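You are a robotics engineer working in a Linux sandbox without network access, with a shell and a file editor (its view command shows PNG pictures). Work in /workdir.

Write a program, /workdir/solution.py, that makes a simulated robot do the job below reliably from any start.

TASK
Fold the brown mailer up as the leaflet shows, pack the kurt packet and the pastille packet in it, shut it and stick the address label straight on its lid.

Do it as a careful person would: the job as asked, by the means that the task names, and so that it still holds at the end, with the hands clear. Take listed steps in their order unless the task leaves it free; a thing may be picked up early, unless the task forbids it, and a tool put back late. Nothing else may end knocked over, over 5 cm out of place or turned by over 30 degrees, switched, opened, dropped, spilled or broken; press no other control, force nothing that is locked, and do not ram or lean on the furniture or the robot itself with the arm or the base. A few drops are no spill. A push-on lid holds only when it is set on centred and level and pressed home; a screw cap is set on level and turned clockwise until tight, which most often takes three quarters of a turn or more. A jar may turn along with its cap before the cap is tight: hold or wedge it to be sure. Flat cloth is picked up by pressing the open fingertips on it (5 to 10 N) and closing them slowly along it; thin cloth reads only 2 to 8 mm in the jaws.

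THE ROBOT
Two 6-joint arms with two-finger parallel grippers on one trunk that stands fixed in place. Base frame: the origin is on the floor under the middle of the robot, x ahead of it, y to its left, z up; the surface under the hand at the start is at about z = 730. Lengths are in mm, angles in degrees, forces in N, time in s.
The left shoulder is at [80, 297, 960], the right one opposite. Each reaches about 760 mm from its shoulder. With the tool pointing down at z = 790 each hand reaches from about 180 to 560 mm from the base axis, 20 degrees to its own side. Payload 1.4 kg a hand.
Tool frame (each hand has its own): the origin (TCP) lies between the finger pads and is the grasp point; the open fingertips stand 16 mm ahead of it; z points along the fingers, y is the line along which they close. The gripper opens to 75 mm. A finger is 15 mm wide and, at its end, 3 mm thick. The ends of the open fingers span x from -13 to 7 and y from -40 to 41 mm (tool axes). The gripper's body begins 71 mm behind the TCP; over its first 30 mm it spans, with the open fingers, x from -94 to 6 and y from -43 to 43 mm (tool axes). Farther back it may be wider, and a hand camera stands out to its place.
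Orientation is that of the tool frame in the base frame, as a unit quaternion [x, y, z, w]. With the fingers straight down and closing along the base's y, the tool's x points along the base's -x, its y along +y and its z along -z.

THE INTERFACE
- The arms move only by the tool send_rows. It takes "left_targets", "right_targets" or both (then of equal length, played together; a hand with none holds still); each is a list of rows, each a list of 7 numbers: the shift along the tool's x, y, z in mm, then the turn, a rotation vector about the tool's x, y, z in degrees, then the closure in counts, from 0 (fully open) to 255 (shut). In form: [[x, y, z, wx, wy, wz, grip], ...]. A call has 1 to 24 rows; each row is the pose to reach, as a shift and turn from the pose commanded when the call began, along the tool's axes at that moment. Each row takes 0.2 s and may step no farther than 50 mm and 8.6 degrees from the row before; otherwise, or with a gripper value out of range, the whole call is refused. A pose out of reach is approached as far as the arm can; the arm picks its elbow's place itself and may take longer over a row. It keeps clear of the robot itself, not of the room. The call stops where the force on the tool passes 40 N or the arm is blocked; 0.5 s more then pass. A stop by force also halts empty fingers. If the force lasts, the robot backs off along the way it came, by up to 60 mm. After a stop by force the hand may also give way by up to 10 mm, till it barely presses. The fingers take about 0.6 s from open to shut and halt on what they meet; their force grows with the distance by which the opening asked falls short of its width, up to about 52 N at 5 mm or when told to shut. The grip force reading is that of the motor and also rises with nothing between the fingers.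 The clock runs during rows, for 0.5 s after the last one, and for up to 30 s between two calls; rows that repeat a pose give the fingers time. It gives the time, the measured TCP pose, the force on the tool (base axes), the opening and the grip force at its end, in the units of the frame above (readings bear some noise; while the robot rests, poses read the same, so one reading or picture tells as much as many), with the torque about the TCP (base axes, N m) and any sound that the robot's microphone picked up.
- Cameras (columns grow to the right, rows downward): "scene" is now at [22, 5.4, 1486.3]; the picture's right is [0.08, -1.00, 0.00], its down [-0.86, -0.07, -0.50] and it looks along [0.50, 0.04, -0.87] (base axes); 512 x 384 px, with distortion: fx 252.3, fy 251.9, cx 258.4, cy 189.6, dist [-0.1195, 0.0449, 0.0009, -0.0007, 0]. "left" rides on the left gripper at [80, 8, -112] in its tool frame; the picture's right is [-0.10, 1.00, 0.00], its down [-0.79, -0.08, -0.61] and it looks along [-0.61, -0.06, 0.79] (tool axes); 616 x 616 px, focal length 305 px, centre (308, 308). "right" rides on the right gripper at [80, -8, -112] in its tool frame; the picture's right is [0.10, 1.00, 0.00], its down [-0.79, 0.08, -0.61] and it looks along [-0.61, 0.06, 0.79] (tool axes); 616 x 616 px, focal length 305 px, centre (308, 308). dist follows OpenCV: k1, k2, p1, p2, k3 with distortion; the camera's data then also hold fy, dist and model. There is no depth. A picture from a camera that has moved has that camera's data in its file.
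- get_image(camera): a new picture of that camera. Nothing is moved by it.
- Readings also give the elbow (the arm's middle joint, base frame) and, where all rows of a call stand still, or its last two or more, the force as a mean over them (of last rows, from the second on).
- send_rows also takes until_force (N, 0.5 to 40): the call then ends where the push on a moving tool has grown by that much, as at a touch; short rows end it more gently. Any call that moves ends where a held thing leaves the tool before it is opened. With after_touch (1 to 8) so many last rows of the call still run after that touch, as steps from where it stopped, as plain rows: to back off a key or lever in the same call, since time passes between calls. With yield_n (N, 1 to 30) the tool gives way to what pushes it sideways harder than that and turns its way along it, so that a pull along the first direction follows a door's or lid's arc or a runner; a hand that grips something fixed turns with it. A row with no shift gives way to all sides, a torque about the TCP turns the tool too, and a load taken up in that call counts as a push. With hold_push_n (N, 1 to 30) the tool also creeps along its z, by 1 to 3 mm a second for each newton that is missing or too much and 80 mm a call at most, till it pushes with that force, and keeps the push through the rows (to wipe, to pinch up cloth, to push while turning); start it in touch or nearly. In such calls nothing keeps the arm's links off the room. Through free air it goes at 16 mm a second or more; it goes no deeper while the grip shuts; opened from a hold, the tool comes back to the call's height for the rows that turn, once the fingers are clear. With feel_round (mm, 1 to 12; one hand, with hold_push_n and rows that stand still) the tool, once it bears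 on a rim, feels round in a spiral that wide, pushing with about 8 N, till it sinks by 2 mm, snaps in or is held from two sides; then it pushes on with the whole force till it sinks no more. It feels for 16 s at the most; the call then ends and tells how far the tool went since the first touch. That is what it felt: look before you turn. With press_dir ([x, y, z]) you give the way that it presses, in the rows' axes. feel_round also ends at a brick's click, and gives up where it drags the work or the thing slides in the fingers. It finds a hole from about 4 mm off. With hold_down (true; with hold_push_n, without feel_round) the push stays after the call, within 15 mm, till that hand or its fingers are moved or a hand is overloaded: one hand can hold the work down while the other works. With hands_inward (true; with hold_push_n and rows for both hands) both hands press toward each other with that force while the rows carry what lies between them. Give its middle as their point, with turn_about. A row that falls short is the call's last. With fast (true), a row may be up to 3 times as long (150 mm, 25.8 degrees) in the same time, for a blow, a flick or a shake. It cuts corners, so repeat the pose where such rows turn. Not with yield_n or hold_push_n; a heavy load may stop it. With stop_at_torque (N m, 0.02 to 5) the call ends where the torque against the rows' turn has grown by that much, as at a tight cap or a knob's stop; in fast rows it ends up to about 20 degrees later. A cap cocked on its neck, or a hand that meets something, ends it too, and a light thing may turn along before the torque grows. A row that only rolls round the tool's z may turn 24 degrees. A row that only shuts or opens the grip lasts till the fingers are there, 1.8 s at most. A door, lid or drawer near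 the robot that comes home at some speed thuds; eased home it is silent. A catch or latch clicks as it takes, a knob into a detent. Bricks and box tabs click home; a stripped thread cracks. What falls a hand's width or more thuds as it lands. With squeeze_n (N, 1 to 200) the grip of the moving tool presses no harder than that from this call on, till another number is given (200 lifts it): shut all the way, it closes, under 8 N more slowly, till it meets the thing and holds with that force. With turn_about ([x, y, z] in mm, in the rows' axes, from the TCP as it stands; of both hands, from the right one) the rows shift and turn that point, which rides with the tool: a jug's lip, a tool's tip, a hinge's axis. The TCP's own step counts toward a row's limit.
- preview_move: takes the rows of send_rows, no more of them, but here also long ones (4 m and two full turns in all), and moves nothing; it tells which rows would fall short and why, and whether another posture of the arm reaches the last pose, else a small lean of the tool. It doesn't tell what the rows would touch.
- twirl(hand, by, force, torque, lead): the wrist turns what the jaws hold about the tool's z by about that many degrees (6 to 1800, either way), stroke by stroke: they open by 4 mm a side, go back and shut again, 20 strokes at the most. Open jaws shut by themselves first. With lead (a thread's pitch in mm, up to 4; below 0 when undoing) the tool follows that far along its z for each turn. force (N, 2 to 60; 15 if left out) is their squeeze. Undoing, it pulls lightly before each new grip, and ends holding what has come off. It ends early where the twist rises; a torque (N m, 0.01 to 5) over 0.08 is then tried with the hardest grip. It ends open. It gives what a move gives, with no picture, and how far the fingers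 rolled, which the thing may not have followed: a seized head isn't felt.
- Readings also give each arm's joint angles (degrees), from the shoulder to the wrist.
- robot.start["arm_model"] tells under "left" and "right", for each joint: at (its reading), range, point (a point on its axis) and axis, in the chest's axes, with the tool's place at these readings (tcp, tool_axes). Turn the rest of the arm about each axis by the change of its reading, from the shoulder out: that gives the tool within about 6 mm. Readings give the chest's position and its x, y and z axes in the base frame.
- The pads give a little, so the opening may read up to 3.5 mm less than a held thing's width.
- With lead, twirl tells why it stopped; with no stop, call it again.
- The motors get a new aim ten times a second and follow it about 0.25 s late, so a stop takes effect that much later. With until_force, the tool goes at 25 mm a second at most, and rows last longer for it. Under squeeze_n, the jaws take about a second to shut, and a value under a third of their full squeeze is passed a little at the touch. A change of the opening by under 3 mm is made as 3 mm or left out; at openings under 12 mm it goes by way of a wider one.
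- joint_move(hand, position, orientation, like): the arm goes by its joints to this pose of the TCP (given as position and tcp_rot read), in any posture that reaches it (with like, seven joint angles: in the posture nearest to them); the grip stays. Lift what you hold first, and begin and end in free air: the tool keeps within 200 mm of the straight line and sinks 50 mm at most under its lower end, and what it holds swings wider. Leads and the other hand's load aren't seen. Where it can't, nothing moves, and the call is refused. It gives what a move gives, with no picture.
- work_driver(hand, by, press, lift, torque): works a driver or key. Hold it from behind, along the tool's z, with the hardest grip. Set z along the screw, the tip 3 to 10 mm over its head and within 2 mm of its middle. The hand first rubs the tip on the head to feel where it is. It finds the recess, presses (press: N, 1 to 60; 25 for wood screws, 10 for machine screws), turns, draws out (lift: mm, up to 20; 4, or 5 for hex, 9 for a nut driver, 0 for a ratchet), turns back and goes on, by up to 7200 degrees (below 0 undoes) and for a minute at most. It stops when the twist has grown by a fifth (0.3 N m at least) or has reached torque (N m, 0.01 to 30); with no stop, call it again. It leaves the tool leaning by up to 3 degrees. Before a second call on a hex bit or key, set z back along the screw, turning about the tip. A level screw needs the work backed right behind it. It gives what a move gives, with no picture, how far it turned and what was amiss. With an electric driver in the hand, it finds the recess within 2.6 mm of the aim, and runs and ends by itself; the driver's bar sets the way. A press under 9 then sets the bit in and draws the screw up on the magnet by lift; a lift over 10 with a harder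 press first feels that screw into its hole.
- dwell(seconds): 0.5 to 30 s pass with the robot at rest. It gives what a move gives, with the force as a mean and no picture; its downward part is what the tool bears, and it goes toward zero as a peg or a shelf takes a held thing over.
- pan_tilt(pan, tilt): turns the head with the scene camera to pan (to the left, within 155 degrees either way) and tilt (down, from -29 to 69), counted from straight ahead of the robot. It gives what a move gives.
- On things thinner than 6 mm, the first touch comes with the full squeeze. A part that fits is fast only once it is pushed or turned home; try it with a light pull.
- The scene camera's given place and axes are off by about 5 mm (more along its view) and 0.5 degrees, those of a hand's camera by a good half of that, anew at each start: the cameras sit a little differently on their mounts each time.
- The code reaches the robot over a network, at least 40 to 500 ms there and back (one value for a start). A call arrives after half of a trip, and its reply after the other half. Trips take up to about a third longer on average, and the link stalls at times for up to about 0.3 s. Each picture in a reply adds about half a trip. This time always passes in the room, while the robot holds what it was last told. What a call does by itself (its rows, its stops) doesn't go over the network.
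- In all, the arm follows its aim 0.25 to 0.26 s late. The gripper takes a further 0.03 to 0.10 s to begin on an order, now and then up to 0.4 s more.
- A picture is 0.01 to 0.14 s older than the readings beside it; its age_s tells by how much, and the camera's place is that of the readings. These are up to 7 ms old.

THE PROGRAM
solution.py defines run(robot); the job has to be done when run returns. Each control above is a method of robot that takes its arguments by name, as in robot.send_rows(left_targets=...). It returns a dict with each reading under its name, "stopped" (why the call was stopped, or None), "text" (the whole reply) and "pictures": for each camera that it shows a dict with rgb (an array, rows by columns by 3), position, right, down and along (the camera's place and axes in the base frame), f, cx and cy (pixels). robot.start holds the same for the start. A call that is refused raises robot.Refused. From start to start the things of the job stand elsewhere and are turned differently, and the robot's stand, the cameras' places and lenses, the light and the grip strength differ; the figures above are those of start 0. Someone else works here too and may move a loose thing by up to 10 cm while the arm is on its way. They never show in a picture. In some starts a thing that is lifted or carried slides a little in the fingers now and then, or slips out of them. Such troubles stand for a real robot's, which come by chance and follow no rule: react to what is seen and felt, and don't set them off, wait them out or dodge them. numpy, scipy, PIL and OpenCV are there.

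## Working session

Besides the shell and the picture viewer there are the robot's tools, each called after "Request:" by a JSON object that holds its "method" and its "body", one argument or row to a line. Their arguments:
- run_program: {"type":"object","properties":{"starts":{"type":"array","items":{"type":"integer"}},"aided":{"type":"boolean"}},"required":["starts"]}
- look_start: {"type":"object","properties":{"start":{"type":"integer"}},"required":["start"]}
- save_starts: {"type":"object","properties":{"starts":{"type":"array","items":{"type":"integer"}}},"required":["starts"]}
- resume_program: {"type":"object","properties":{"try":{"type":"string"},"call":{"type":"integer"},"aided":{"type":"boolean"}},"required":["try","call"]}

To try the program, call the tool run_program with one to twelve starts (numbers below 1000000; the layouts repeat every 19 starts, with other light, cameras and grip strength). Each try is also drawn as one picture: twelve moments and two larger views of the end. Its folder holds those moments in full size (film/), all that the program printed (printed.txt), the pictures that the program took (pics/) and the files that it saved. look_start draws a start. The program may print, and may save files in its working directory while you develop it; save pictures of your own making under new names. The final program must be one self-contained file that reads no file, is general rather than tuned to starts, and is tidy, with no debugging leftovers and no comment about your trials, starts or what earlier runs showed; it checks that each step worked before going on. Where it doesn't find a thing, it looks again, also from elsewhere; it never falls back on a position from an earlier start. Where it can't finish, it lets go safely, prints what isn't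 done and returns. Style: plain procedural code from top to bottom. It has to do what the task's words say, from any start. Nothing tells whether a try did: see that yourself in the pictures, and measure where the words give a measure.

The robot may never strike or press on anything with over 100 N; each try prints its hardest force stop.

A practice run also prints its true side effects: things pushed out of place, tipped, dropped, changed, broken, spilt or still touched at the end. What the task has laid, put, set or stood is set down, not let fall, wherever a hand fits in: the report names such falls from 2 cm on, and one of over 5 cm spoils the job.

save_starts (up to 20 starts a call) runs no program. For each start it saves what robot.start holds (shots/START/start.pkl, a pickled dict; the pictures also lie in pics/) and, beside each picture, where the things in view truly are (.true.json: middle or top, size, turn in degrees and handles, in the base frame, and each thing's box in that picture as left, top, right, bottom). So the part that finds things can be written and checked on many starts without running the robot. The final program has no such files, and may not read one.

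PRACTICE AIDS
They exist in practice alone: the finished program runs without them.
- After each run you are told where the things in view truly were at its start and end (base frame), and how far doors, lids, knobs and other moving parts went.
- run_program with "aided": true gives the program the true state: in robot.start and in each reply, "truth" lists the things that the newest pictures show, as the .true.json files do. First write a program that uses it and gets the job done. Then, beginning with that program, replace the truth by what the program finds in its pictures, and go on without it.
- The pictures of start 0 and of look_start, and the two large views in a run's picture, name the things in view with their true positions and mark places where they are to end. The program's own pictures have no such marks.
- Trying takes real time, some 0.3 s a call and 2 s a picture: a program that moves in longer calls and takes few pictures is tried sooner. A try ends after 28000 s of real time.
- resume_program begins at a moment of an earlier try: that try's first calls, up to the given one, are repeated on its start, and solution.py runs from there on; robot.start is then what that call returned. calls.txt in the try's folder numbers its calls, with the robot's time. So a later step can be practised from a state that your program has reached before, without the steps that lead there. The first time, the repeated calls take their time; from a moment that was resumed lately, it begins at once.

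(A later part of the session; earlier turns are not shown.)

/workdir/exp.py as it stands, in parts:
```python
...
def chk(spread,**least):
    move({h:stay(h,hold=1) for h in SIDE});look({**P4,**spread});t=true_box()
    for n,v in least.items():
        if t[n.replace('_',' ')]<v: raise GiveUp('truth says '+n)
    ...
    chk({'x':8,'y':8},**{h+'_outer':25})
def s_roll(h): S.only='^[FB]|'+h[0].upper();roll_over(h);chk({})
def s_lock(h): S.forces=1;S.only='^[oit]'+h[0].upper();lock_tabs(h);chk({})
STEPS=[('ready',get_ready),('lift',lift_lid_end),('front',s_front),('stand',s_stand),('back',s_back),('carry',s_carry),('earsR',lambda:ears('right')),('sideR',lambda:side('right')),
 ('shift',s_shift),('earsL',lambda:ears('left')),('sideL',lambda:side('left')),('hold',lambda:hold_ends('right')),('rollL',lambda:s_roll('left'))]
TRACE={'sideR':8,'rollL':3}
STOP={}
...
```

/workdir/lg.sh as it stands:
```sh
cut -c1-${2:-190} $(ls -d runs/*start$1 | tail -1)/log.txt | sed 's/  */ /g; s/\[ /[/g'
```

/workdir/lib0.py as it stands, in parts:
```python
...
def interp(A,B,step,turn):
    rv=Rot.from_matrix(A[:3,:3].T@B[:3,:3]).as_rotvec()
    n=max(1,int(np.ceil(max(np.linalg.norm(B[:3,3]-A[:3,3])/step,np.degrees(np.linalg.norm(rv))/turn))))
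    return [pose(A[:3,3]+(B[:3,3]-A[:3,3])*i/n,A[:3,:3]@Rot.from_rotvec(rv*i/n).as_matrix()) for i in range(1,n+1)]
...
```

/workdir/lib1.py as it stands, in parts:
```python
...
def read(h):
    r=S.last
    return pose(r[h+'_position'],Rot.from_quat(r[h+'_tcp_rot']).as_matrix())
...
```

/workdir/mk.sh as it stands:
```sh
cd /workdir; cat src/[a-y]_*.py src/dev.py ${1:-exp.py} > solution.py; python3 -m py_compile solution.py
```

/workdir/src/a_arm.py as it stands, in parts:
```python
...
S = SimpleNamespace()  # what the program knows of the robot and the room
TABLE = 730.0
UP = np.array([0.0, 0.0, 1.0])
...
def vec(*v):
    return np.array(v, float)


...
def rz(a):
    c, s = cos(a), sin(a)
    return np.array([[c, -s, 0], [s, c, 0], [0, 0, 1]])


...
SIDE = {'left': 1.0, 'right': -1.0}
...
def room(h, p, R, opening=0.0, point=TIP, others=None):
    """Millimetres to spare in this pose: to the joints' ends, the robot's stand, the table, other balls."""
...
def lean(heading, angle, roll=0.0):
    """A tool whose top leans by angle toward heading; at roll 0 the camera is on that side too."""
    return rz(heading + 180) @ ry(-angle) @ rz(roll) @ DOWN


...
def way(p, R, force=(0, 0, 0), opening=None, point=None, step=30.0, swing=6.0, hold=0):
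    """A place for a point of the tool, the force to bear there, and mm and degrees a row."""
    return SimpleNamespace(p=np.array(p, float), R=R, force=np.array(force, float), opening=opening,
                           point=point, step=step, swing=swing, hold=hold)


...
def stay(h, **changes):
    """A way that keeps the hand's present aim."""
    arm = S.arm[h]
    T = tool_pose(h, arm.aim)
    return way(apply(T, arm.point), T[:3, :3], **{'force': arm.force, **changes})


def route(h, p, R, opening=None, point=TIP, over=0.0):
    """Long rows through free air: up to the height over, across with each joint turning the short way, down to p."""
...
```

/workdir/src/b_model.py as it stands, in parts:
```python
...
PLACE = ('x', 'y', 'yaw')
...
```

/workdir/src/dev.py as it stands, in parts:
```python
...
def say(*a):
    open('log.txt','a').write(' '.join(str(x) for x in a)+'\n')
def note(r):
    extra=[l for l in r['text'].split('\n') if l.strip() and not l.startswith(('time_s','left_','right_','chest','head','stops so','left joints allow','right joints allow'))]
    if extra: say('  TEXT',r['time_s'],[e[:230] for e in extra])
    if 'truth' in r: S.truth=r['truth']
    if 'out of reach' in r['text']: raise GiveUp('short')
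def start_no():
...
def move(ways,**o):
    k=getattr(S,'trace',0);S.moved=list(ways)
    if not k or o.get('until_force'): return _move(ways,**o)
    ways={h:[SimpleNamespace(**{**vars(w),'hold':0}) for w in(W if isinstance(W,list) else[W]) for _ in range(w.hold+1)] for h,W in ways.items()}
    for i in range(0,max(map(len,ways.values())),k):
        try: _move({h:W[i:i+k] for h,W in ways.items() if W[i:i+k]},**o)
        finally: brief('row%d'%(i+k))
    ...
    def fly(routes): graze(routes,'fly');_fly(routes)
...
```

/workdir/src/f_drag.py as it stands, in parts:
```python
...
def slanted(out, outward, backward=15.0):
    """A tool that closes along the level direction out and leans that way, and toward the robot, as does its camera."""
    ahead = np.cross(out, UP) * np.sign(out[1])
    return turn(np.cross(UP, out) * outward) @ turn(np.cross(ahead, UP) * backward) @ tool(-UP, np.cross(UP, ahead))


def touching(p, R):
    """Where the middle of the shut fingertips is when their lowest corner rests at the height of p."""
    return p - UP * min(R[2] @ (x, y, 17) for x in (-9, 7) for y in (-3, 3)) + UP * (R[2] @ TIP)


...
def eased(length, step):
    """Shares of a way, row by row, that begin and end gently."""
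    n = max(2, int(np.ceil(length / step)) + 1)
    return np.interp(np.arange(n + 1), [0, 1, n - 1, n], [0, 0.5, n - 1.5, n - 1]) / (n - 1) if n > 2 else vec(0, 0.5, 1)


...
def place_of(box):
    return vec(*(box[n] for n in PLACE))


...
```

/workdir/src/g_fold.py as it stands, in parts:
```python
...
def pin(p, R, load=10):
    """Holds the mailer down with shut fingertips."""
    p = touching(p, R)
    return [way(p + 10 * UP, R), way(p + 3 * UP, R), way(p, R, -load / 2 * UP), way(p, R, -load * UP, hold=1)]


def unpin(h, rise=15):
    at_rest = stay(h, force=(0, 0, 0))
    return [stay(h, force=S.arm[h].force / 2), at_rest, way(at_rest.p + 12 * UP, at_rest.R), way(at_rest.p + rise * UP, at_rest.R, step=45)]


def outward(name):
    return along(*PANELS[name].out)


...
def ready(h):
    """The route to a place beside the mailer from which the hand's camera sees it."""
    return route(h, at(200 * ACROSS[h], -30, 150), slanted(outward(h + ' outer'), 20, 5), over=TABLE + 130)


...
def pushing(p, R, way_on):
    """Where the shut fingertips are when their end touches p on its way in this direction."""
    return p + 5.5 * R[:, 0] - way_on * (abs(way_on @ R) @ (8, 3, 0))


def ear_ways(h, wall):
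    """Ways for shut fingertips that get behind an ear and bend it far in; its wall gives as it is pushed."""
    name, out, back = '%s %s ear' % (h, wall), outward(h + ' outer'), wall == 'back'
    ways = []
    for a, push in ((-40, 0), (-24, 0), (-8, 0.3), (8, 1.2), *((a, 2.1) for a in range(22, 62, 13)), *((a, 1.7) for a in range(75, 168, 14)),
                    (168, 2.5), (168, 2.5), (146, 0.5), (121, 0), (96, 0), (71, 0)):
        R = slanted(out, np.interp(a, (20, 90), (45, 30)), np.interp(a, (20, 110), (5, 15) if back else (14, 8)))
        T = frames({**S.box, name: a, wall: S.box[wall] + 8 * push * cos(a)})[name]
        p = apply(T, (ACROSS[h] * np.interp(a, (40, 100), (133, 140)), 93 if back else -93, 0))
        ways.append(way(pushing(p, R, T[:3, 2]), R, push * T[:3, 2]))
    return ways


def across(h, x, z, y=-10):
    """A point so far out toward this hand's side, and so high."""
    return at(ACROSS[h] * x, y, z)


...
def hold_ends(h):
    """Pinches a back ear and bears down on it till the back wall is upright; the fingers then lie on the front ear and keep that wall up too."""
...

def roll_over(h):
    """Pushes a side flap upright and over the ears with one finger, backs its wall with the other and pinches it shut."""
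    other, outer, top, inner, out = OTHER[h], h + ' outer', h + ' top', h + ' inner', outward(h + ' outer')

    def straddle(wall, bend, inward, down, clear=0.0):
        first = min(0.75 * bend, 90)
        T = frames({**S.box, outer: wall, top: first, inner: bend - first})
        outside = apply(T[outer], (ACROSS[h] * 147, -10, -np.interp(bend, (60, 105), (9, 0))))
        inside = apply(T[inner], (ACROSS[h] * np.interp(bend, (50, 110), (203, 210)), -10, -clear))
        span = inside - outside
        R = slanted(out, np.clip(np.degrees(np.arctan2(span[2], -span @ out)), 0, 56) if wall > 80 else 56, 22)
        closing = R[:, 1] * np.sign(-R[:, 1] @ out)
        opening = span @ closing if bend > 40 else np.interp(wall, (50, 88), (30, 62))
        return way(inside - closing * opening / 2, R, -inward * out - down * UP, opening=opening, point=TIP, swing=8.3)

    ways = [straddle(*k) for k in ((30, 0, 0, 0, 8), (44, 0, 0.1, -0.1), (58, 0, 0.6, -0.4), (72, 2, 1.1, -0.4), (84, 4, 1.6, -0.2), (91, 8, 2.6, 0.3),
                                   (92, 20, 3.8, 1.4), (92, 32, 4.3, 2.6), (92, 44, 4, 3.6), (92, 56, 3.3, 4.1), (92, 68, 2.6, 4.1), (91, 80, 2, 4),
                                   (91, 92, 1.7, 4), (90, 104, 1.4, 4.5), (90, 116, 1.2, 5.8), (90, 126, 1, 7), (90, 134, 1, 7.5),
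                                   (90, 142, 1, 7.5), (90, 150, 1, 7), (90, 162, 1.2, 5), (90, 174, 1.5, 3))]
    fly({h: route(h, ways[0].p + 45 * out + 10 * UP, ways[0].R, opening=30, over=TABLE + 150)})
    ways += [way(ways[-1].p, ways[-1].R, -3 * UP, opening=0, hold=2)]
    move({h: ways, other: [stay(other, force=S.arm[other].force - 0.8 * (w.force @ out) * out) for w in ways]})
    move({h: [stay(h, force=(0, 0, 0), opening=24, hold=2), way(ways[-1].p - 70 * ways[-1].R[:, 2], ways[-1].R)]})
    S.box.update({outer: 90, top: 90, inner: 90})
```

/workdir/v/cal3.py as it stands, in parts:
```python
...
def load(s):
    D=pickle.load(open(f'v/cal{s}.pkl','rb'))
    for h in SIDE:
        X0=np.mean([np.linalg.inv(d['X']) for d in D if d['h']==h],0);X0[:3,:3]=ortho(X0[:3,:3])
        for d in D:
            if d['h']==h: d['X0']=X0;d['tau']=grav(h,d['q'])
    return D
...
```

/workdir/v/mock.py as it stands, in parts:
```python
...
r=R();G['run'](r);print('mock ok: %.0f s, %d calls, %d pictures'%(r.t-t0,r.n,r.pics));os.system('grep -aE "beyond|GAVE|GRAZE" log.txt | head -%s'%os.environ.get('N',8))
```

```bash
cd /workdir; python3 - <<'E'
s=open('src/g_fold.py').read()
s=s.replace("""        ways.append(way(pushing(p, R, T[:3, 2]), R, push * T[:3, 2]))
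""","""        ways.append(way(np.maximum(pushing(p, R, T[:3, 2]), touching(vec(p[0], p[1], TABLE + 7), R) * UP - (999, 999, 0)), R, push * T[:3, 2]))
""")
s=s.replace("""(92, 68, 2.6, 4.1), (91, 80, 2, 4),
""","""(92, 68, 2.6, 4.1), *[(91, 80, 2, 4)] * 4,
""")
s=s.replace("""    move({h: ways, other: [stay(other, force=S.arm[other].force - 0.8 * (w.force @ out) * out) for w in ways]})
""","""    move({h: ways, other: [stay(other, force=-np.interp(i, (11, 14), (10, 0)) * UP - 0.8 * (w.force @ out) * out) for i, w in enumerate(ways)]})
""")
open('src/g_fold.py','w').write(s)
E
sh mk.sh; N=30 python3 v/mock.py 56 271.4 | uniq; grep -n "271\.[0-9]" runs/054_start56/calls.txt | cut -c1-150; grep -n " 27[0-3]\.[0-9]" runs/054_start56/calls.txt | cut -c1-100 | head -3; tail -2 runs/054_start56/calls.txt | cut -c1-200
```

```text
  GRAZE move t277 left 2 row 2 ball 6 left inner
  GRAZE move t278 left -5 row 1 ball 6 left inner
GRAZE ---- done rollL 291.7
mock ok: 21 s, 13 calls, 3 pictures
159:159 271.4 s send_rows
159:159 271.4 s send_rows
173 291.2 s get_image
174 291.4 s get_image
```

Request:
{"method": "resume_program", "body": {
  "try": "054_start56",
  "call": 159,
  "aided": true
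}}

```text
start 56: the program ran to its end; ended at 292 s after 16 calls; force stops 0; side effects: kp box right back ear is still touched; kp box right front ear is still touched; picture: runs/055_start56/film.png
truly, at the start (base frame, mm): brown mailer middle [443.0, 67.0, 731.0], turned -123.0 degrees; kurt packet middle [291.0, 396.0, 740.0], turned -94.0 degrees; brown mailer inside top [446.0, 65.0, 733.0], turned -123.0 degrees; pastille packet middle [337.0, 253.0, 739.0], turned 94.0 degrees; address label middle [480.0, -373.0, 805.0], turned -71.0 degrees; brown mailer right front ear middle [296.0, 15.0, 731.0], turned to -0.0 degrees (shut 90.0, open 0.0); brown mailer right inner wall middle [333.0, -99.0, 731.0], turned to 0.0 degrees (shut 90.0, open 0.0); brown mailer right wall top middle [352.0, -71.0, 731.0], turned to 0.0 degrees (shut 90.0, open 0.0); brown mailer right outer wall middle [371.0, -42.0, 731.0], turned to 0.0 degrees (shut 90.0, open 0.0); brown mailer front wall middle [363.0, 119.0, 731.0], turned to 0.0 degrees (shut 90.0, open 0.0); brown mailer right back ear middle [453.0, -88.0, 731.0], turned to 0.0 degrees (shut 90.0, open 0.0); brown mailer left front ear middle [432.0, 222.0, 731.0], turned to -0.0 degrees (shut 90.0, open 0.0); brown mailer back wall middle [522.0, 14.0, 731.0], turned to -0.0 degrees (shut 90.0, open 0.0); brown mailer left outer wall middle [514.0, 175.0, 731.0], turned to 0.0 degrees (shut 90.0, open 0.0); brown mailer left wall top middle [533.0, 204.0, 731.0], turned to 0.0 degrees (shut 90.0, open 0.0); brown mailer right lid wing middle [541.0, -130.0, 731.0], turned to 0.0 degrees (shut 90.0, open 0.0)
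truly, at the end (base frame, mm): brown mailer middle [438.0, -22.0, 731.0], turned -88.0 degrees; kurt packet middle [291.0, 396.0, 740.0], turned -94.0 degrees; brown mailer inside top [442.0, -22.0, 733.0], turned -88.0 degrees; pastille packet middle [440.0, 411.0, 739.0], turned 93.0 degrees; brown mailer right back ear middle [476.0, -115.0, 762.0], turned to 92.3 degrees (shut 90.0, open 0.0); brown mailer right front ear middle [405.0, -120.0, 762.0], turned to 88.0 degrees (shut 90.0, open 0.0); brown mailer right outer wall middle [442.0, -147.0, 749.0], turned to 33.1 degrees (shut 90.0, open 0.0); brown mailer left inner wall middle [434.0, 88.0, 802.0], turned to 58.6 degrees (shut 90.0, open 0.0); brown mailer right wall top middle [443.0, -176.0, 768.0], turned to 0.5 degrees (shut 90.0, open 0.0); brown mailer left front ear middle [399.0, 73.0, 762.0], turned to 86.9 degrees (shut 90.0, open 0.0); brown mailer left wall top middle [433.0, 115.0, 784.0], turned to 41.4 degrees (shut 90.0, open 0.0); brown mailer right inner wall middle [444.0, -205.0, 787.0], turned to 0.6 degrees (shut 90.0, open 0.0); brown mailer left outer wall middle [434.0, 96.0, 756.0], turned to 51.0 degrees (shut 90.0, open 0.0); brown mailer right lid wing middle [506.0, -131.0, 858.0], turned to 0.4 degrees (shut 90.0, open 0.0); brown mailer back wall middle [502.0, -20.0, 763.0], turned to 90.2 degrees (shut 90.0, open 0.0); brown mailer left lid wing middle [498.0, 90.0, 858.0], turned to 0.4 degrees (shut 90.0, open 0.0)
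truly, parts that move: brown mailer right front ear turns from 90 (shut) to 0 (open) degrees: -0 at the start, -1 to 89 on the way, 88 at the end; brown mailer right inner wall turns from 90 (shut) to 0 (open) degrees: 0 at the start, -0.1 to 6 on the way, 0.6 at the end; brown mailer right wall top turns from 90 (shut) to 0 (open) degrees: 0 at the start, 0 to 6.8 on the way, 0.5 at the end; brown mailer right outer wall turns from 90 (shut) to 0 (open) degrees: 0 at the start, -0.3 to 81.4 on the way, 33.1 at the end; brown mailer front wall turns from 90 (shut) to 0 (open) degrees: 0 at the start, 0 to 92.1 on the way, 90.9 at the end; brown mailer right back ear turns from 90 (shut) to 0 (open) degrees: 0 at the start, 0 to 93.1 on the way, 92.3 at the end; brown mailer left front ear turns from 90 (shut) to 0 (open) degrees: -0 at the start, -1 to 90 on the way, 86.9 at the end; brown mailer back wall turns from 90 (shut) to 0 (open) degrees: -0 at the start, -0 to 91.2 on the way, 90.2 at the end
```

```bash
cd /workdir; sh lg.sh 56 200 | sed 's/aim//g; s/ row[0-9]*//' | grep -avE "^ LOOK|shares|places|stroke|park" | tail -18
```

```text
RESTORED /workdir/ck/56_271.4.pkl 271.4
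 t276.7 l [-165 -10 74] off[4 -2 3] w36 box [3 3 1] 1 B91 feL89 oL60
 t277.9 l [-110 -10 80] off[6 -5 5] w62 box [3 3 1] 1 beL90 feL90 iL6 oL90 tL7
 t279.1 l [-87 -10 73] off[5 -5 -1] w59 box [3 3 1] 1 beL90 feL90 iL13 oL90 tL38
 t280.5 l [-79 -10 63] off[6 -4 -2] w56 box [3 3 1] 1 beL90 feL90 iL16 oL90 tL68
 t281.7 l [-79 -10 63] off[5 -5 -3] w56 box [3 3 1] 1 beL90 feL90 iL16 oL90 tL69
 t283.5 l [-76 -10 48] off[2 -4 -4] w47 box [3 3 1] 2 F91 beL90 feL90 iL53 oL90 tL72
 t285.2 l [-82 -10 32] off[-1 -9 -12] w36 box [3 3 1] 2 F91 beL90 feL90 iL75 oL88 tL78
 t286.5 l [-93 -10 23] off[2 -9 -6] w15 box [3 3 1] 2 F91 beL90 feL90 iL103 oL90 tL70
 t287.7 l [-93 -10 23] off[0 -8 -6] w8 box [4 4 1] 1 beL90 feL90 iL113 oL90 tL67
 t288.9 l [-93 -10 23] off[1 -7 -7] w25 box [4 4 2] 2 F91 beL90 feL90 iL103 oL89 tL66
 t290.1 l [-93 -36 88] off[1 1 1] w24 box [-2 1 1] 3 beL87 feL87 iL59 oL52 tL41
 t291.1 l [-93 -36 88] off[0 -2 2] w24 box [-2 1 1] 3 beL87 feL87 iL59 oL51 tL41
CHECKPOINT rollL 291.1
 {beR92, feR88, oR33, iL59, feL87, tL41, oL51, B90}
```

```bash
cd /workdir; python3 - <<'E'
s=open('src/g_fold.py').read()
s=s.replace("""    move({h: ways, other: [stay(other, force=-np.interp(i, (11, 14), (10, 0)) * UP - 0.8 * (w.force @ out) * out) for i, w in enumerate(ways)]})
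""","""    held = stay(other)
    move({h: ways, other: [way(held.p + np.interp(i, (11, 13), (0, 6)) * UP, held.R, -np.interp(i, (10, 12), (10, 0)) * UP - 0.8 * (w.force @ out) * out)
                           for i, w in enumerate(ways)]})
""")
open('src/g_fold.py','w').write(s)
E
sh mk.sh; N=30 python3 v/mock.py 56 271.4 | uniq
```

```text
  GRAZE move t277 left 2 row 2 ball 6 left inner
  GRAZE move t278 left -5 row 1 ball 6 left inner
GRAZE ---- done rollL 291.9
mock ok: 21 s, 13 calls, 3 pictures
```

Request:
{"method": "resume_program", "body": {
  "try": "054_start56",
  "call": 159,
  "aided": true
}}

```text
start 56: the program ran to its end; ended at 294 s after 16 calls; force stops 0; side effects: kp box right back ear is still touched; kp box right front ear is still touched; picture: runs/056_start56/film.png
truly, at the start (base frame, mm): brown mailer middle [443.0, 67.0, 731.0], turned -123.0 degrees; kurt packet middle [291.0, 396.0, 740.0], turned -94.0 degrees; brown mailer inside top [446.0, 65.0, 733.0], turned -123.0 degrees; pastille packet middle [337.0, 253.0, 739.0], turned 94.0 degrees; address label middle [480.0, -373.0, 805.0], turned -71.0 degrees; brown mailer right front ear middle [296.0, 15.0, 731.0], turned to -0.0 degrees (shut 90.0, open 0.0); brown mailer right inner wall middle [333.0, -99.0, 731.0], turned to 0.0 degrees (shut 90.0, open 0.0); brown mailer right wall top middle [352.0, -71.0, 731.0], turned to 0.0 degrees (shut 90.0, open 0.0); brown mailer right outer wall middle [371.0, -42.0, 731.0], turned to 0.0 degrees (shut 90.0, open 0.0); brown mailer front wall middle [363.0, 119.0, 731.0], turned to 0.0 degrees (shut 90.0, open 0.0); brown mailer right back ear middle [453.0, -88.0, 731.0], turned to 0.0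 degrees (shut 90.0, open 0.0); brown mailer left front ear middle [432.0, 222.0, 731.0], turned to -0.0 degrees (shut 90.0, open 0.0); brown mailer back wall middle [522.0, 14.0, 731.0], turned to -0.0 degrees (shut 90.0, open 0.0); brown mailer left outer wall middle [514.0, 175.0, 731.0], turned to 0.0 degrees (shut 90.0, open 0.0); brown mailer left wall top middle [533.0, 204.0, 731.0], turned to 0.0 degrees (shut 90.0, open 0.0); brown mailer right lid wing middle [541.0, -130.0, 731.0], turned to 0.0 degrees (shut 90.0, open 0.0)
truly, at the end (base frame, mm): brown mailer middle [436.0, -28.0, 732.0], turned -90.0 degrees; kurt packet middle [291.0, 396.0, 740.0], turned -94.0 degrees; brown mailer inside top [440.0, -28.0, 733.0], turned -90.0 degrees; pastille packet middle [440.0, 411.0, 739.0], turned 93.0 degrees; brown mailer right back ear middle [472.0, -121.0, 762.0], turned to 92.1 degrees (shut 90.0, open 0.0); brown mailer right outer wall middle [437.0, -153.0, 749.0], turned to 32.9 degrees (shut 90.0, open 0.0); brown mailer right front ear middle [399.0, -124.0, 763.0], turned to 87.6 degrees (shut 90.0, open 0.0); brown mailer left wall top middle [436.0, 68.0, 795.0], turned to 78.2 degrees (shut 90.0, open 0.0); brown mailer right wall top middle [437.0, -182.0, 768.0], turned to 0.5 degrees (shut 90.0, open 0.0); brown mailer left front ear middle [399.0, 67.0, 763.0], turned to 89.6 degrees (shut 90.0, open 0.0); brown mailer left inner wall middle [436.0, 64.0, 765.0], turned to 101.0 degrees (shut 90.0, open 0.0); brown mailer left outer wall middle [436.0, 71.0, 763.0], turned to 89.7 degrees (shut 90.0, open 0.0); brown mailer right inner wall middle [437.0, -210.0, 787.0], turned to 0.6 degrees (shut 90.0, open 0.0); brown mailer right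 lid wing middle [502.0, -138.0, 858.0], turned to 0.4 degrees (shut 90.0, open 0.0); brown mailer back wall middle [501.0, -27.0, 763.0], turned to 89.4 degrees (shut 90.0, open 0.0); brown mailer left lid wing middle [502.0, 83.0, 858.0], turned to 0.4 degrees (shut 90.0, open 0.0)
truly, parts that move: brown mailer right front ear turns from 90 (shut) to 0 (open) degrees: -0 at the start, -0 to 88.2 on the way, 87.6 at the end; brown mailer right inner wall turns from 90 (shut) to 0 (open) degrees: 0 at the start, 0 to 0.6 on the way, 0.6 at the end; brown mailer right wall top turns from 90 (shut) to 0 (open) degrees: 0 at the start, 0 to 0.5 on the way, 0.5 at the end; brown mailer right outer wall turns from 90 (shut) to 0 (open) degrees: 0 at the start, 0 to 32.9 on the way, 32.9 at the end; brown mailer front wall turns from 90 (shut) to 0 (open) degrees: 0 at the start, 0 to 91.7 on the way, 86.8 at the end; brown mailer right back ear turns from 90 (shut) to 0 (open) degrees: 0 at the start, 0 to 92.8 on the way, 92.1 at the end; brown mailer left front ear turns from 90 (shut) to 0 (open) degrees: -0 at the start, -0 to 90 on the way, 89.6 at the end; brown mailer back wall turns from 90 (shut) to 0 (open) degrees: -0 at the start, -0 to 91.1 on the way, 89.4 at the end
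```

```bash
cd /workdir; sh lg.sh 56 200 | sed 's/aim//g; s/ row[0-9]*//' | grep -avE "^ LOOK|shares|places|stroke|park" | tail -18
```

```text
RESTORED /workdir/ck/56_271.4.pkl 271.4
 t277.2 l [-165 -10 74] off[5 -2 3] w36 box [3 3 1] 1 B91 beL88 feL89 oL60
 t278.4 l [-110 -10 80] off[6 -6 4] w62 box [3 3 1] 1 B91 beL90 feL90 iL6 oL90 tL7
 t279.6 l [-87 -10 73] off[5 -6 -2] w59 box [3 3 1] 1 B91 beL90 feL90 iL13 oL90 tL39
 t281.5 l [-79 -10 63] off[5 -5 -4] w56 box [3 3 1] 1 F92 beL90 feL90 iL17 oL90 tL68
 t282.9 l [-79 -10 63] off[4 -6 -4] w56 box [3 1 2] 1 F92 beL90 feL90 iL17 oL90 tL70
 t284.9 l [-76 -10 48] off[3 -6 -5] w47 box [3 1 1] 1 B90 F89 beL90 feL90 iL21 oL90 tL100
 t286.6 l [-82 -10 32] off[2 -8 -10] w36 box [4 1 2] 1 B90 F89 beL90 feL90 iL49 oL90 tL99
 t288.4 l [-93 -10 23] off[5 -9 -2] w17 box [5 1 1] 1 B90 F88 beL90 feL90 iL95 oL90 tL75
 t289.6 l [-93 -10 23] off[2 -8 -2] w8 box [6 1 2] 1 B90 F87 beL90 feL90 iL109 oL90 tL71
 t290.8 l [-93 -10 23] off[1 -8 -5] w24 box [4 1 2] 1 B90 F87 beL90 feL90 iL102 oL90 tL78
 t292.0 l [-93 -36 88] off[4 4 3] w24 box [5 0 2] 1 B89 beL90 feL90 iL101 oL90 tL78
 t293.0 l [-93 -36 88] off[0 0 2] w24 box [5 0 2] 1 B89 beL90 feL90 iL101 oL90 tL78
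CHECKPOINT rollL 293.0
 {beR92, oR33, feR88, tL78, feL90, iL101, oL90, B89}
```

```bash
cd /workdir; ls runs/056_start56 runs/056_start56/pics | head -40; cat runs/056_start56/printed.txt | head; cat runs/056_start56/calls.txt | tail -17 | cut -c1-150; grep -n "def note" -A6 src/dev.py | head -3
```

```text
runs/056_start56:
calls.txt
film
film.png
log.txt
look14.jpg
look14.pkl
pics
printed.txt
solution.py

runs/056_start56/pics:
207_scene.json
207_scene.png
208_left.json
208_left.png
209_right.json
209_right.png
159 271.4 s send_rows
160 275.1 s send_rows
161 277.2 s send_rows
162 278.4 s send_rows
163 279.6 s send_rows
164 281.5 s send_rows
165 282.9 s send_rows
166 284.9 s send_rows
167 286.6 s send_rows
168 288.4 s send_rows
169 289.6 s send_rows
170 290.8 s send_rows
171 292.0 s send_rows
172 293.0 s send_rows
173 293.1 s get_image
174 293.3 s get_image
175 293.5 s get_image
7:def note(r):
8-    extra=[l for l in r['text'].split('\n') if l.strip() and not l.startswith(('time_s','left_','right_','chest','head','stops so','left joints allow','right joints allow'))]
9-    if extra: say('  TEXT',r['time_s'],[e[:230] for e in extra])
```

View /workdir/runs/056_start56/film.png

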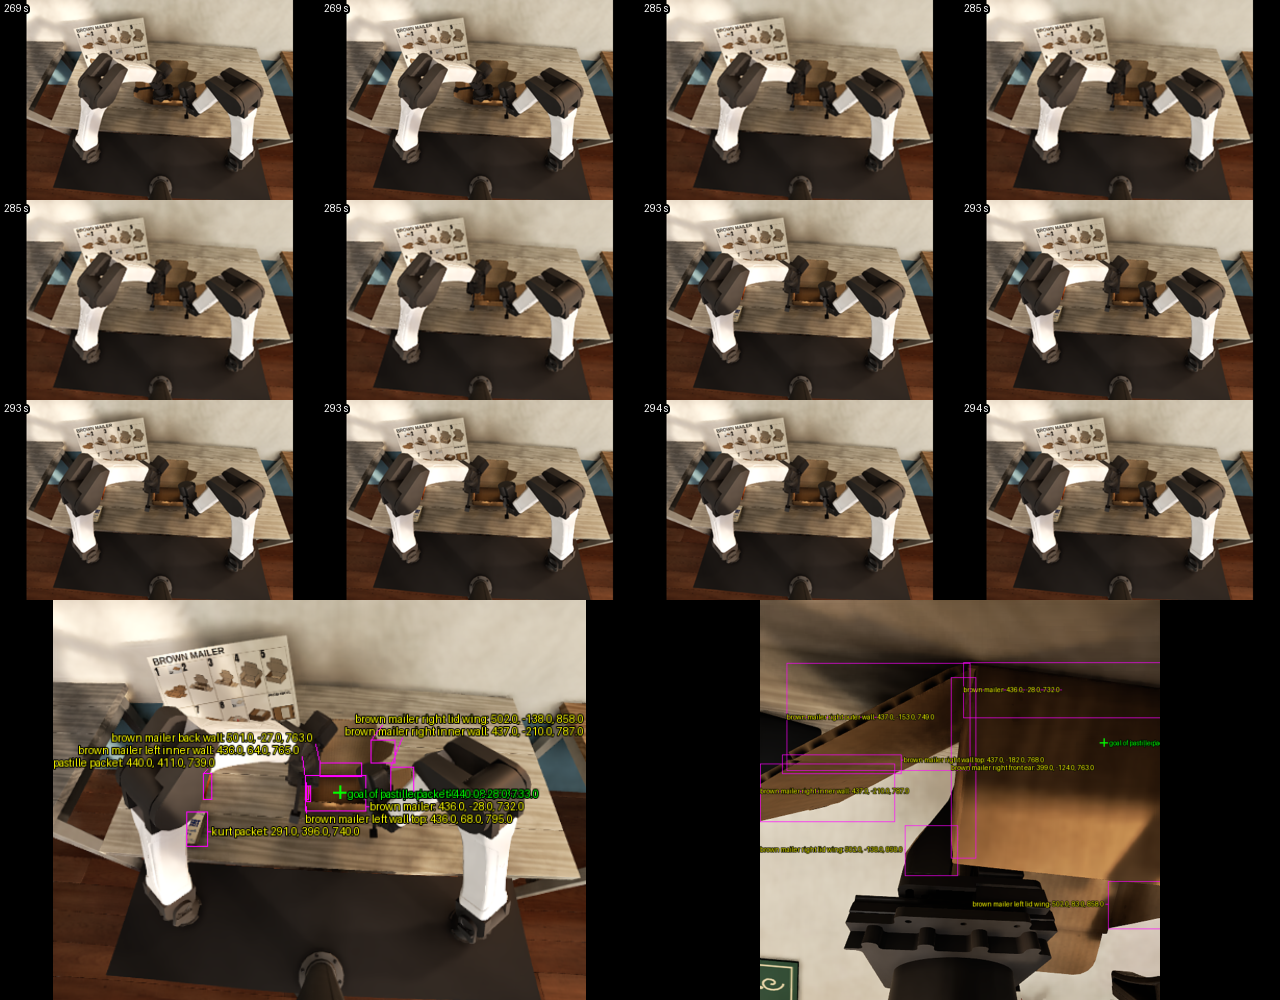

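```bash
cd /workdir; python3 - <<'E'
s=open('src/g_fold.py').read()
a=s.index("    held = stay(other)\n")
s=s[:a]+'''    held = stay(other)
    easing = np.interp(np.arange(len(ways)), (10, 13), (0, 1)) * ease
    move({h: ways, other: [way(held.p + 6 * e * UP, held.R, held.force * (1 - e) - 0.8 * (w.force @ out) * out) for e, w in zip(easing, ways)]})
    move({h: [stay(h, force=(0, 0, 0), opening=24, hold=2), way(ways[-1].p - 80 * ways[-1].R[:, 2], ways[-1].R)]})
    S.box.update({outer: 90, top: 90, inner: 90})


def seat_tabs(h):
    """Presses on the ridge of a rolled side, so that its tabs go home."""
    R, ridge = lean(S.box['yaw'] + 90 + 90 * SIDE[h], 0), across(h, 88, 67)
    fly({h: route(h, ridge + 25 * UP, R, opening=40)})
    move({h: pin(ridge, R, 13) + unpin(h, 30)})


def take_side(h):
    """Pinches a rolled side wall."""
    R, p = slanted(outward(h + ' outer'), 0, 22), across(h, 95, 40)
    fly({h: route(h, p - 65 * R[:, 2], R, opening=40)})
    move({h: [way(p, R, step=20, hold=1), way(p, R, opening=0, hold=3)]})


def fold_sides():
    hold_ends('right')
    roll_over('left', True)
'''
s=s.replace("def roll_over(h):","def roll_over(h, ease):")
s=s[:s.index("\n\ndef fold_sides")]
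s+='''

def change_sides():
    """Lets the ends go, and takes the mailer by its rolled side to where the other side has room."""
    held = stay('right')
    move({'right': [way(held.p, held.R, opening=30, hold=2), way(held.p - 50 * held.R[:, 2] + 25 * UP, held.R), way(held.p - 50 * held.R[:, 2] + 90 * UP, held.R)]})
    fly({'right': ready('right')})
    take_side('left')
    start, goal, R = place_of(S.box), S.place_for['right'], stay('left').R
    ways = []
    for t in eased(max(np.linalg.norm((goal - start)[:2]) / 20, abs(goal[2] - start[2]) / 5), 1):
        S.box.update(zip(PLACE, start + t * (goal - start)))
        ways.append(way(across('left', 95, 40), rz(t * (goal[2] - start[2])) @ R))
    move({'left': ways + [way(ways[-1].p, ways[-1].R, -press * UP) for press in (0, 4, 10)]})
    S.box.update(front=86, back=86)
'''
open('src/g_fold.py','w').write(s)
e=open('exp.py').read()
e=e.replace("def s_roll(h): S.only='^[FB]|'+h[0].upper();roll_over(h);chk({})","def s_roll(h): S.only='^[FB]|^[oit]'+h[0].upper();roll_over(h,h=='left');S.forces=1;seat_tabs(h);S.forces=0")
e=e.replace("('rollL',lambda:s_roll('left'))]","('rollL',lambda:s_roll('left')),('change',lambda:(change_sides(),chk({'x':8,'y':8,'yaw':4}))),('rollR',lambda:(s_roll('right'),chk({})))]")
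e=e.replace("TRACE={'sideR':8,'rollL':3}","TRACE={'rollL':4,'rollR':4}")
open('exp.py','w').write(e)
d=open('src/dev.py').read()
d=d.replace("    if 'truth' in r: S.truth=r['truth']\n    if 'out of","    if r.get('sound') or r.get('sounds'): say('  SOUND',r.get('sound'),r.get('sounds'))\n    if 'truth' in r: S.truth=r['truth']\n    if 'out of")
open('src/dev.py','w').write(d)
E
sh mk.sh; N=30 python3 v/mock.py 56 271.4 | uniq; python3 -c "
import pickle;d=pickle.load(open('ck/56_271.4.pkl','rb'));print(list(d['last'].keys()));print(d['last']['text'])"
```

```text
  GRAZE move t277 left -5 row 3 ball 6 left inner
  GRAZE move t278 left 2 row 0 ball 6 left inner
GRAZE ---- done rollL 295.1
GRAZE ---- done change 308.3
  GRAZE move t313 right -3 row 3 ball 7 right inner
  GRAZE move t314 right 3 row 0 ball 7 right inner
GRAZE ---- done rollR 332.3
mock ok: 61 s, 33 calls, 6 pictures
['stopped', 'text', 'time_s', 'left_position', 'left_tcp_rot', 'left_ft_force', 'left_ft_torque', 'left_gripper_width', 'left_gripper_force', 'left_joint angles', 'left_elbow', 'right_position', 'right_tcp_rot', 'right_ft_force', 'right_ft_torque', 'right_gripper_width', 'right_gripper_force', 'right_joint angles', 'right_elbow', "left joints allow a turn about the tool's z of", 'chest position', 'chest axes', 'head pan, tilt', 'truth', 'pictures']
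time_s: 271.4
left_position: [380.0, 48.1, 851.7]
left_tcp_rot: [0.679, 0.7, -0.184, 0.119]
left_ft_force: [-1.4, 0.0, -1.7]
left_ft_torque: [0.07, -0.07, 0.11]
left_gripper_width: 50.2
left_gripper_force: 0.0
left_joint angles: [33.5, 30.9, 0.0, 94.6, 44.4, 66.7, -52.7]
left_elbow: [190.0, 214.0, 1186.9]
right_position: [441.5, -118.4, 773.5]
right_tcp_rot: [-0.001, 0.868, -0.03, 0.495]
right_ft_force: [-3.5, -2.8, 19.6]
right_ft_torque: [0.36, 0.77, 0.07]
right_gripper_width: 2.5
right_gripper_force: 25.7
right_joint angles: [36.3, 35.2, 0.0, 137.1, -44.9, 123.3, 19.2]
right_elbow: [199.0, -197.9, 1176.0]
left joints allow a turn about the tool's z of: [60.0, -180.0]
chest position: [-0.4, 0.2, 960.0]
chest axes: [[1.0, 0.0, 0.0004], [0.0, 1.0, 0.0], [-0.0004, 0.0, 1.0]]
head pan, tilt: [3.1, 61.9]
```

```bash
cd /workdir; sed -i 's/across(h, 88, 67)/across(h, 97, 67)/' src/g_fold.py; sh mk.sh
```

```text
(no output)
```

Request:
{"method": "resume_program", "body": {
  "try": "054_start56",
  "call": 159,
  "aided": true
}}

```text
start 56: the program ran to its end; ended at 332 s after 39 calls; force stops 0; side effects: kp box left side is still touched; kp box left inner is still touched; picture: runs/057_start56/film.png
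truly, at the start (base frame, mm): brown mailer middle [443.0, 67.0, 731.0], turned -123.0 degrees; kurt packet middle [291.0, 396.0, 740.0], turned -94.0 degrees; brown mailer inside top [446.0, 65.0, 733.0], turned -123.0 degrees; pastille packet middle [337.0, 253.0, 739.0], turned 94.0 degrees; address label middle [480.0, -373.0, 805.0], turned -71.0 degrees; brown mailer right front ear middle [296.0, 15.0, 731.0], turned to -0.0 degrees (shut 90.0, open 0.0); brown mailer right inner wall middle [333.0, -99.0, 731.0], turned to 0.0 degrees (shut 90.0, open 0.0); brown mailer right wall top middle [352.0, -71.0, 731.0], turned to 0.0 degrees (shut 90.0, open 0.0); brown mailer right outer wall middle [371.0, -42.0, 731.0], turned to 0.0 degrees (shut 90.0, open 0.0); brown mailer front wall middle [363.0, 119.0, 731.0], turned to 0.0 degrees (shut 90.0, open 0.0); brown mailer right back ear middle [453.0, -88.0, 731.0], turned to 0.0 degrees (shut 90.0, open 0.0); brown mailer left front ear middle [432.0, 222.0, 731.0], turned to -0.0 degrees (shut 90.0, open 0.0); brown mailer back wall middle [522.0, 14.0, 731.0], turned to -0.0 degrees (shut 90.0, open 0.0); brown mailer left outer wall middle [514.0, 175.0, 731.0], turned to 0.0 degrees (shut 90.0, open 0.0); brown mailer left wall top middle [533.0, 204.0, 731.0], turned to 0.0 degrees (shut 90.0, open 0.0); brown mailer right lid wing middle [541.0, -130.0, 731.0], turned to 0.0 degrees (shut 90.0, open 0.0)
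truly, at the end (base frame, mm): brown mailer middle [431.0, 45.0, 732.0], turned -91.0 degrees; kurt packet middle [291.0, 396.0, 740.0], turned -94.0 degrees; brown mailer inside top [435.0, 45.0, 733.0], turned -91.0 degrees; pastille packet middle [440.0, 411.0, 739.0], turned 93.0 degrees; brown mailer left wall top middle [432.0, 141.0, 795.0], turned to 84.1 degrees (shut 90.0, open 0.0); brown mailer left front ear middle [395.0, 141.0, 763.0], turned to 89.5 degrees (shut 90.0, open 0.0); brown mailer left inner wall middle [432.0, 137.0, 764.0], turned to 96.3 degrees (shut 90.0, open 0.0); brown mailer left outer wall middle [432.0, 144.0, 763.0], turned to 89.6 degrees (shut 90.0, open 0.0); brown mailer right inner wall middle [430.0, -62.0, 799.0], turned to 58.2 degrees (shut 90.0, open 0.0); brown mailer right lid wing middle [501.0, -65.0, 859.0], turned to 0.4 degrees (shut 90.0, open 0.0); brown mailer right wall top middle [430.0, -92.0, 785.0], turned to 50.5 degrees (shut 90.0, open 0.0); brown mailer right front ear middle [393.0, -51.0, 764.0], turned to 86.4 degrees (shut 90.0, open 0.0); brown mailer front wall middle [366.0, 46.0, 763.0], turned to 86.9 degrees (shut 90.0, open 0.0); brown mailer right outer wall middle [430.0, -73.0, 757.0], turned to 50.9 degrees (shut 90.0, open 0.0); brown mailer right back ear middle [467.0, -52.0, 764.0], turned to 86.3 degrees (shut 90.0, open 0.0); brown mailer left lid wing middle [503.0, 156.0, 858.0], turned to 0.4 degrees (shut 90.0, open 0.0)
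truly, parts that move: brown mailer right front ear turns from 90 (shut) to 0 (open) degrees: -0 at the start, -0 to 90 on the way, 86.4 at the end; brown mailer right inner wall turns from 90 (shut) to 0 (open) degrees: 0 at the start, 0 to 111.4 on the way, 58.2 at the end; brown mailer right wall top turns from 90 (shut) to 0 (open) degrees: 0 at the start, 0 to 99.4 on the way, 50.5 at the end; brown mailer right outer wall turns from 90 (shut) to 0 (open) degrees: 0 at the start, 0 to 90.4 on the way, 50.9 at the end; brown mailer front wall turns from 90 (shut) to 0 (open) degrees: 0 at the start, 0 to 91.7 on the way, 86.9 at the end; brown mailer right back ear turns from 90 (shut) to 0 (open) degrees: 0 at the start, 0 to 92.6 on the way, 86.3 at the end; brown mailer left front ear turns from 90 (shut) to 0 (open) degrees: -0 at the start, -0 to 90 on the way, 89.5 at the end; brown mailer back wall turns from 90 (shut) to 0 (open) degrees: -0 at the start, -0 to 91.1 on the way, 87.8 at the end
```

```bash
cd /workdir; sh lg.sh 56 200 | sed 's/aim//g; s/ row[0-9]*//' | grep -avE "shares|places|stroke|park" | tail -44
```

```text
RESTORED /workdir/ck/56_271.4.pkl 271.4
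 t276.9 l [-144 -10 81] off[4 -3 4] w48 box [3 3 1] 1 B91 iL2 oL74 tL2
 t278.4 l [-92 -10 75] off[6 -8 0] w62 box [3 3 1] 1 B91 iL13 oL90 tL26
 t280.0 l [-79 -10 63] off[6 -7 -3] w56 box [3 3 1] 1 F92 iL17 oL90 tL68
 t281.6 l [-76 -10 58] off[3 -7 -4] w53 box [3 1 2] 1 F89 iL15 oL90 tL82
 t283.4 l [-80 -10 37] off[-1 -8 -12] w39 box [2 0 1] 1 B90 F88 iL45 oL90 tL99
 t284.9 l [-93 -10 23] off[5 -8 0] w18 box [4 1 1] 1 B90 F88 iL91 oL90 tL77
 t286.1 l [-93 -10 23] off[0 -7 -1] w9 box [4 2 3] 1 B88 F85 iL106 oL90 tL74
 t287.9 l [-93 -40 97] off[3 2 1] w24 box [3 2 2] 1 B88 iL104 oL90 tL76
 TEXT 291.9 ['heard: click, click']
 t291.9 l [-97 -10 68] off[2 -3 0] w40 f[0 0 16] box [4 1 2] 1 B88 iL99 oL90 tL81
 t293.6 l [-97 -10 104] off[1 -1 -3] w40 f[0 -2 -5] box [3 1 2] 1 B88 iL94 oL90 tL85
 t294.4 l [-97 -10 122] off[2 0 -4] w40 f[0 -1 -4] box [3 1 2] 1 B88 iL94 oL90 tL85
CHECKPOINT rollL 294.4
 {beR91, oR33, feR86, tL85, iL94, feL90, oL90, B88, beL90}
 LOOK 14 t308 share 0.66 x 434±0.2(434) y 47±0.4(44) yaw -91±0.1(-90)
CHECKPOINT change 307.6
 {tL85, feL90, iL96, oL90, beL90, F87, B88}
 t312.6 r [144 -10 81] off[-3 -4 2] w48 box [3 -1 3] 1 iR1 oR74 tR2
 t314.0 r [92 -10 75] off[-2 -5 -1] w62 box [3 -1 3] 1 iR13 oR90 tR36
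 t315.9 r [79 -10 63] off[-2 -3 -2] w56 box [3 -1 2] 1 iR10 oR90 tR80
 t318.0 r [76 -10 58] off[1 -3 -5] w53 box [3 -1 2] 1 F87 iR9 oR90 tR93
 t319.8 r [80 -10 37] off[4 -6 -13] w39 box [2 -2 2] 1 F87 iR49 oR90 tR99
 t321.2 r [93 -10 23] off[0 -7 -2] w17 box [1 -2 1] 1 F87 iR97 oR90 tR74
 t322.5 r [93 -10 23] off[4 -6 -2] w8 box [0 -2 2] 1 F86 iR111 oR90 tR69
 t324.3 r [93 -40 97] off[-3 3 1] w24 box [2 -3 3] -0 F87 iR58 oR51 tR53
 t328.1 r [97 -10 68] off[-1 -2 3] w40 f[-2 1 18] box [2 -3 1] -0 iR68 oR51 tR51
 t329.7 r [97 -10 104] off[-1 1 -4] w40 f[0 0 -4] box [2 -3 2] -0 iR58 oR51 tR50
 t330.5 r [97 -10 122] off[-2 0 -4] w40 f[0 0 -4] box [2 -3 2] -0 iR58 oR51 tR50
 t331.6 l [-98 -16 40] off[2 0 2] w9 box [2 -3 2] -0 F87 iR58 oR51 tR50
 LOOK 15 t332 share 0.56 x 438±0.1(431) y 48±0.1(45) yaw -91±0.1(-91)
CHECKPOINT rollR 331.6
 {tL84, feL90, iL96, oL90, iR58, tR50, feR86, F87, oR51, beR86}
```

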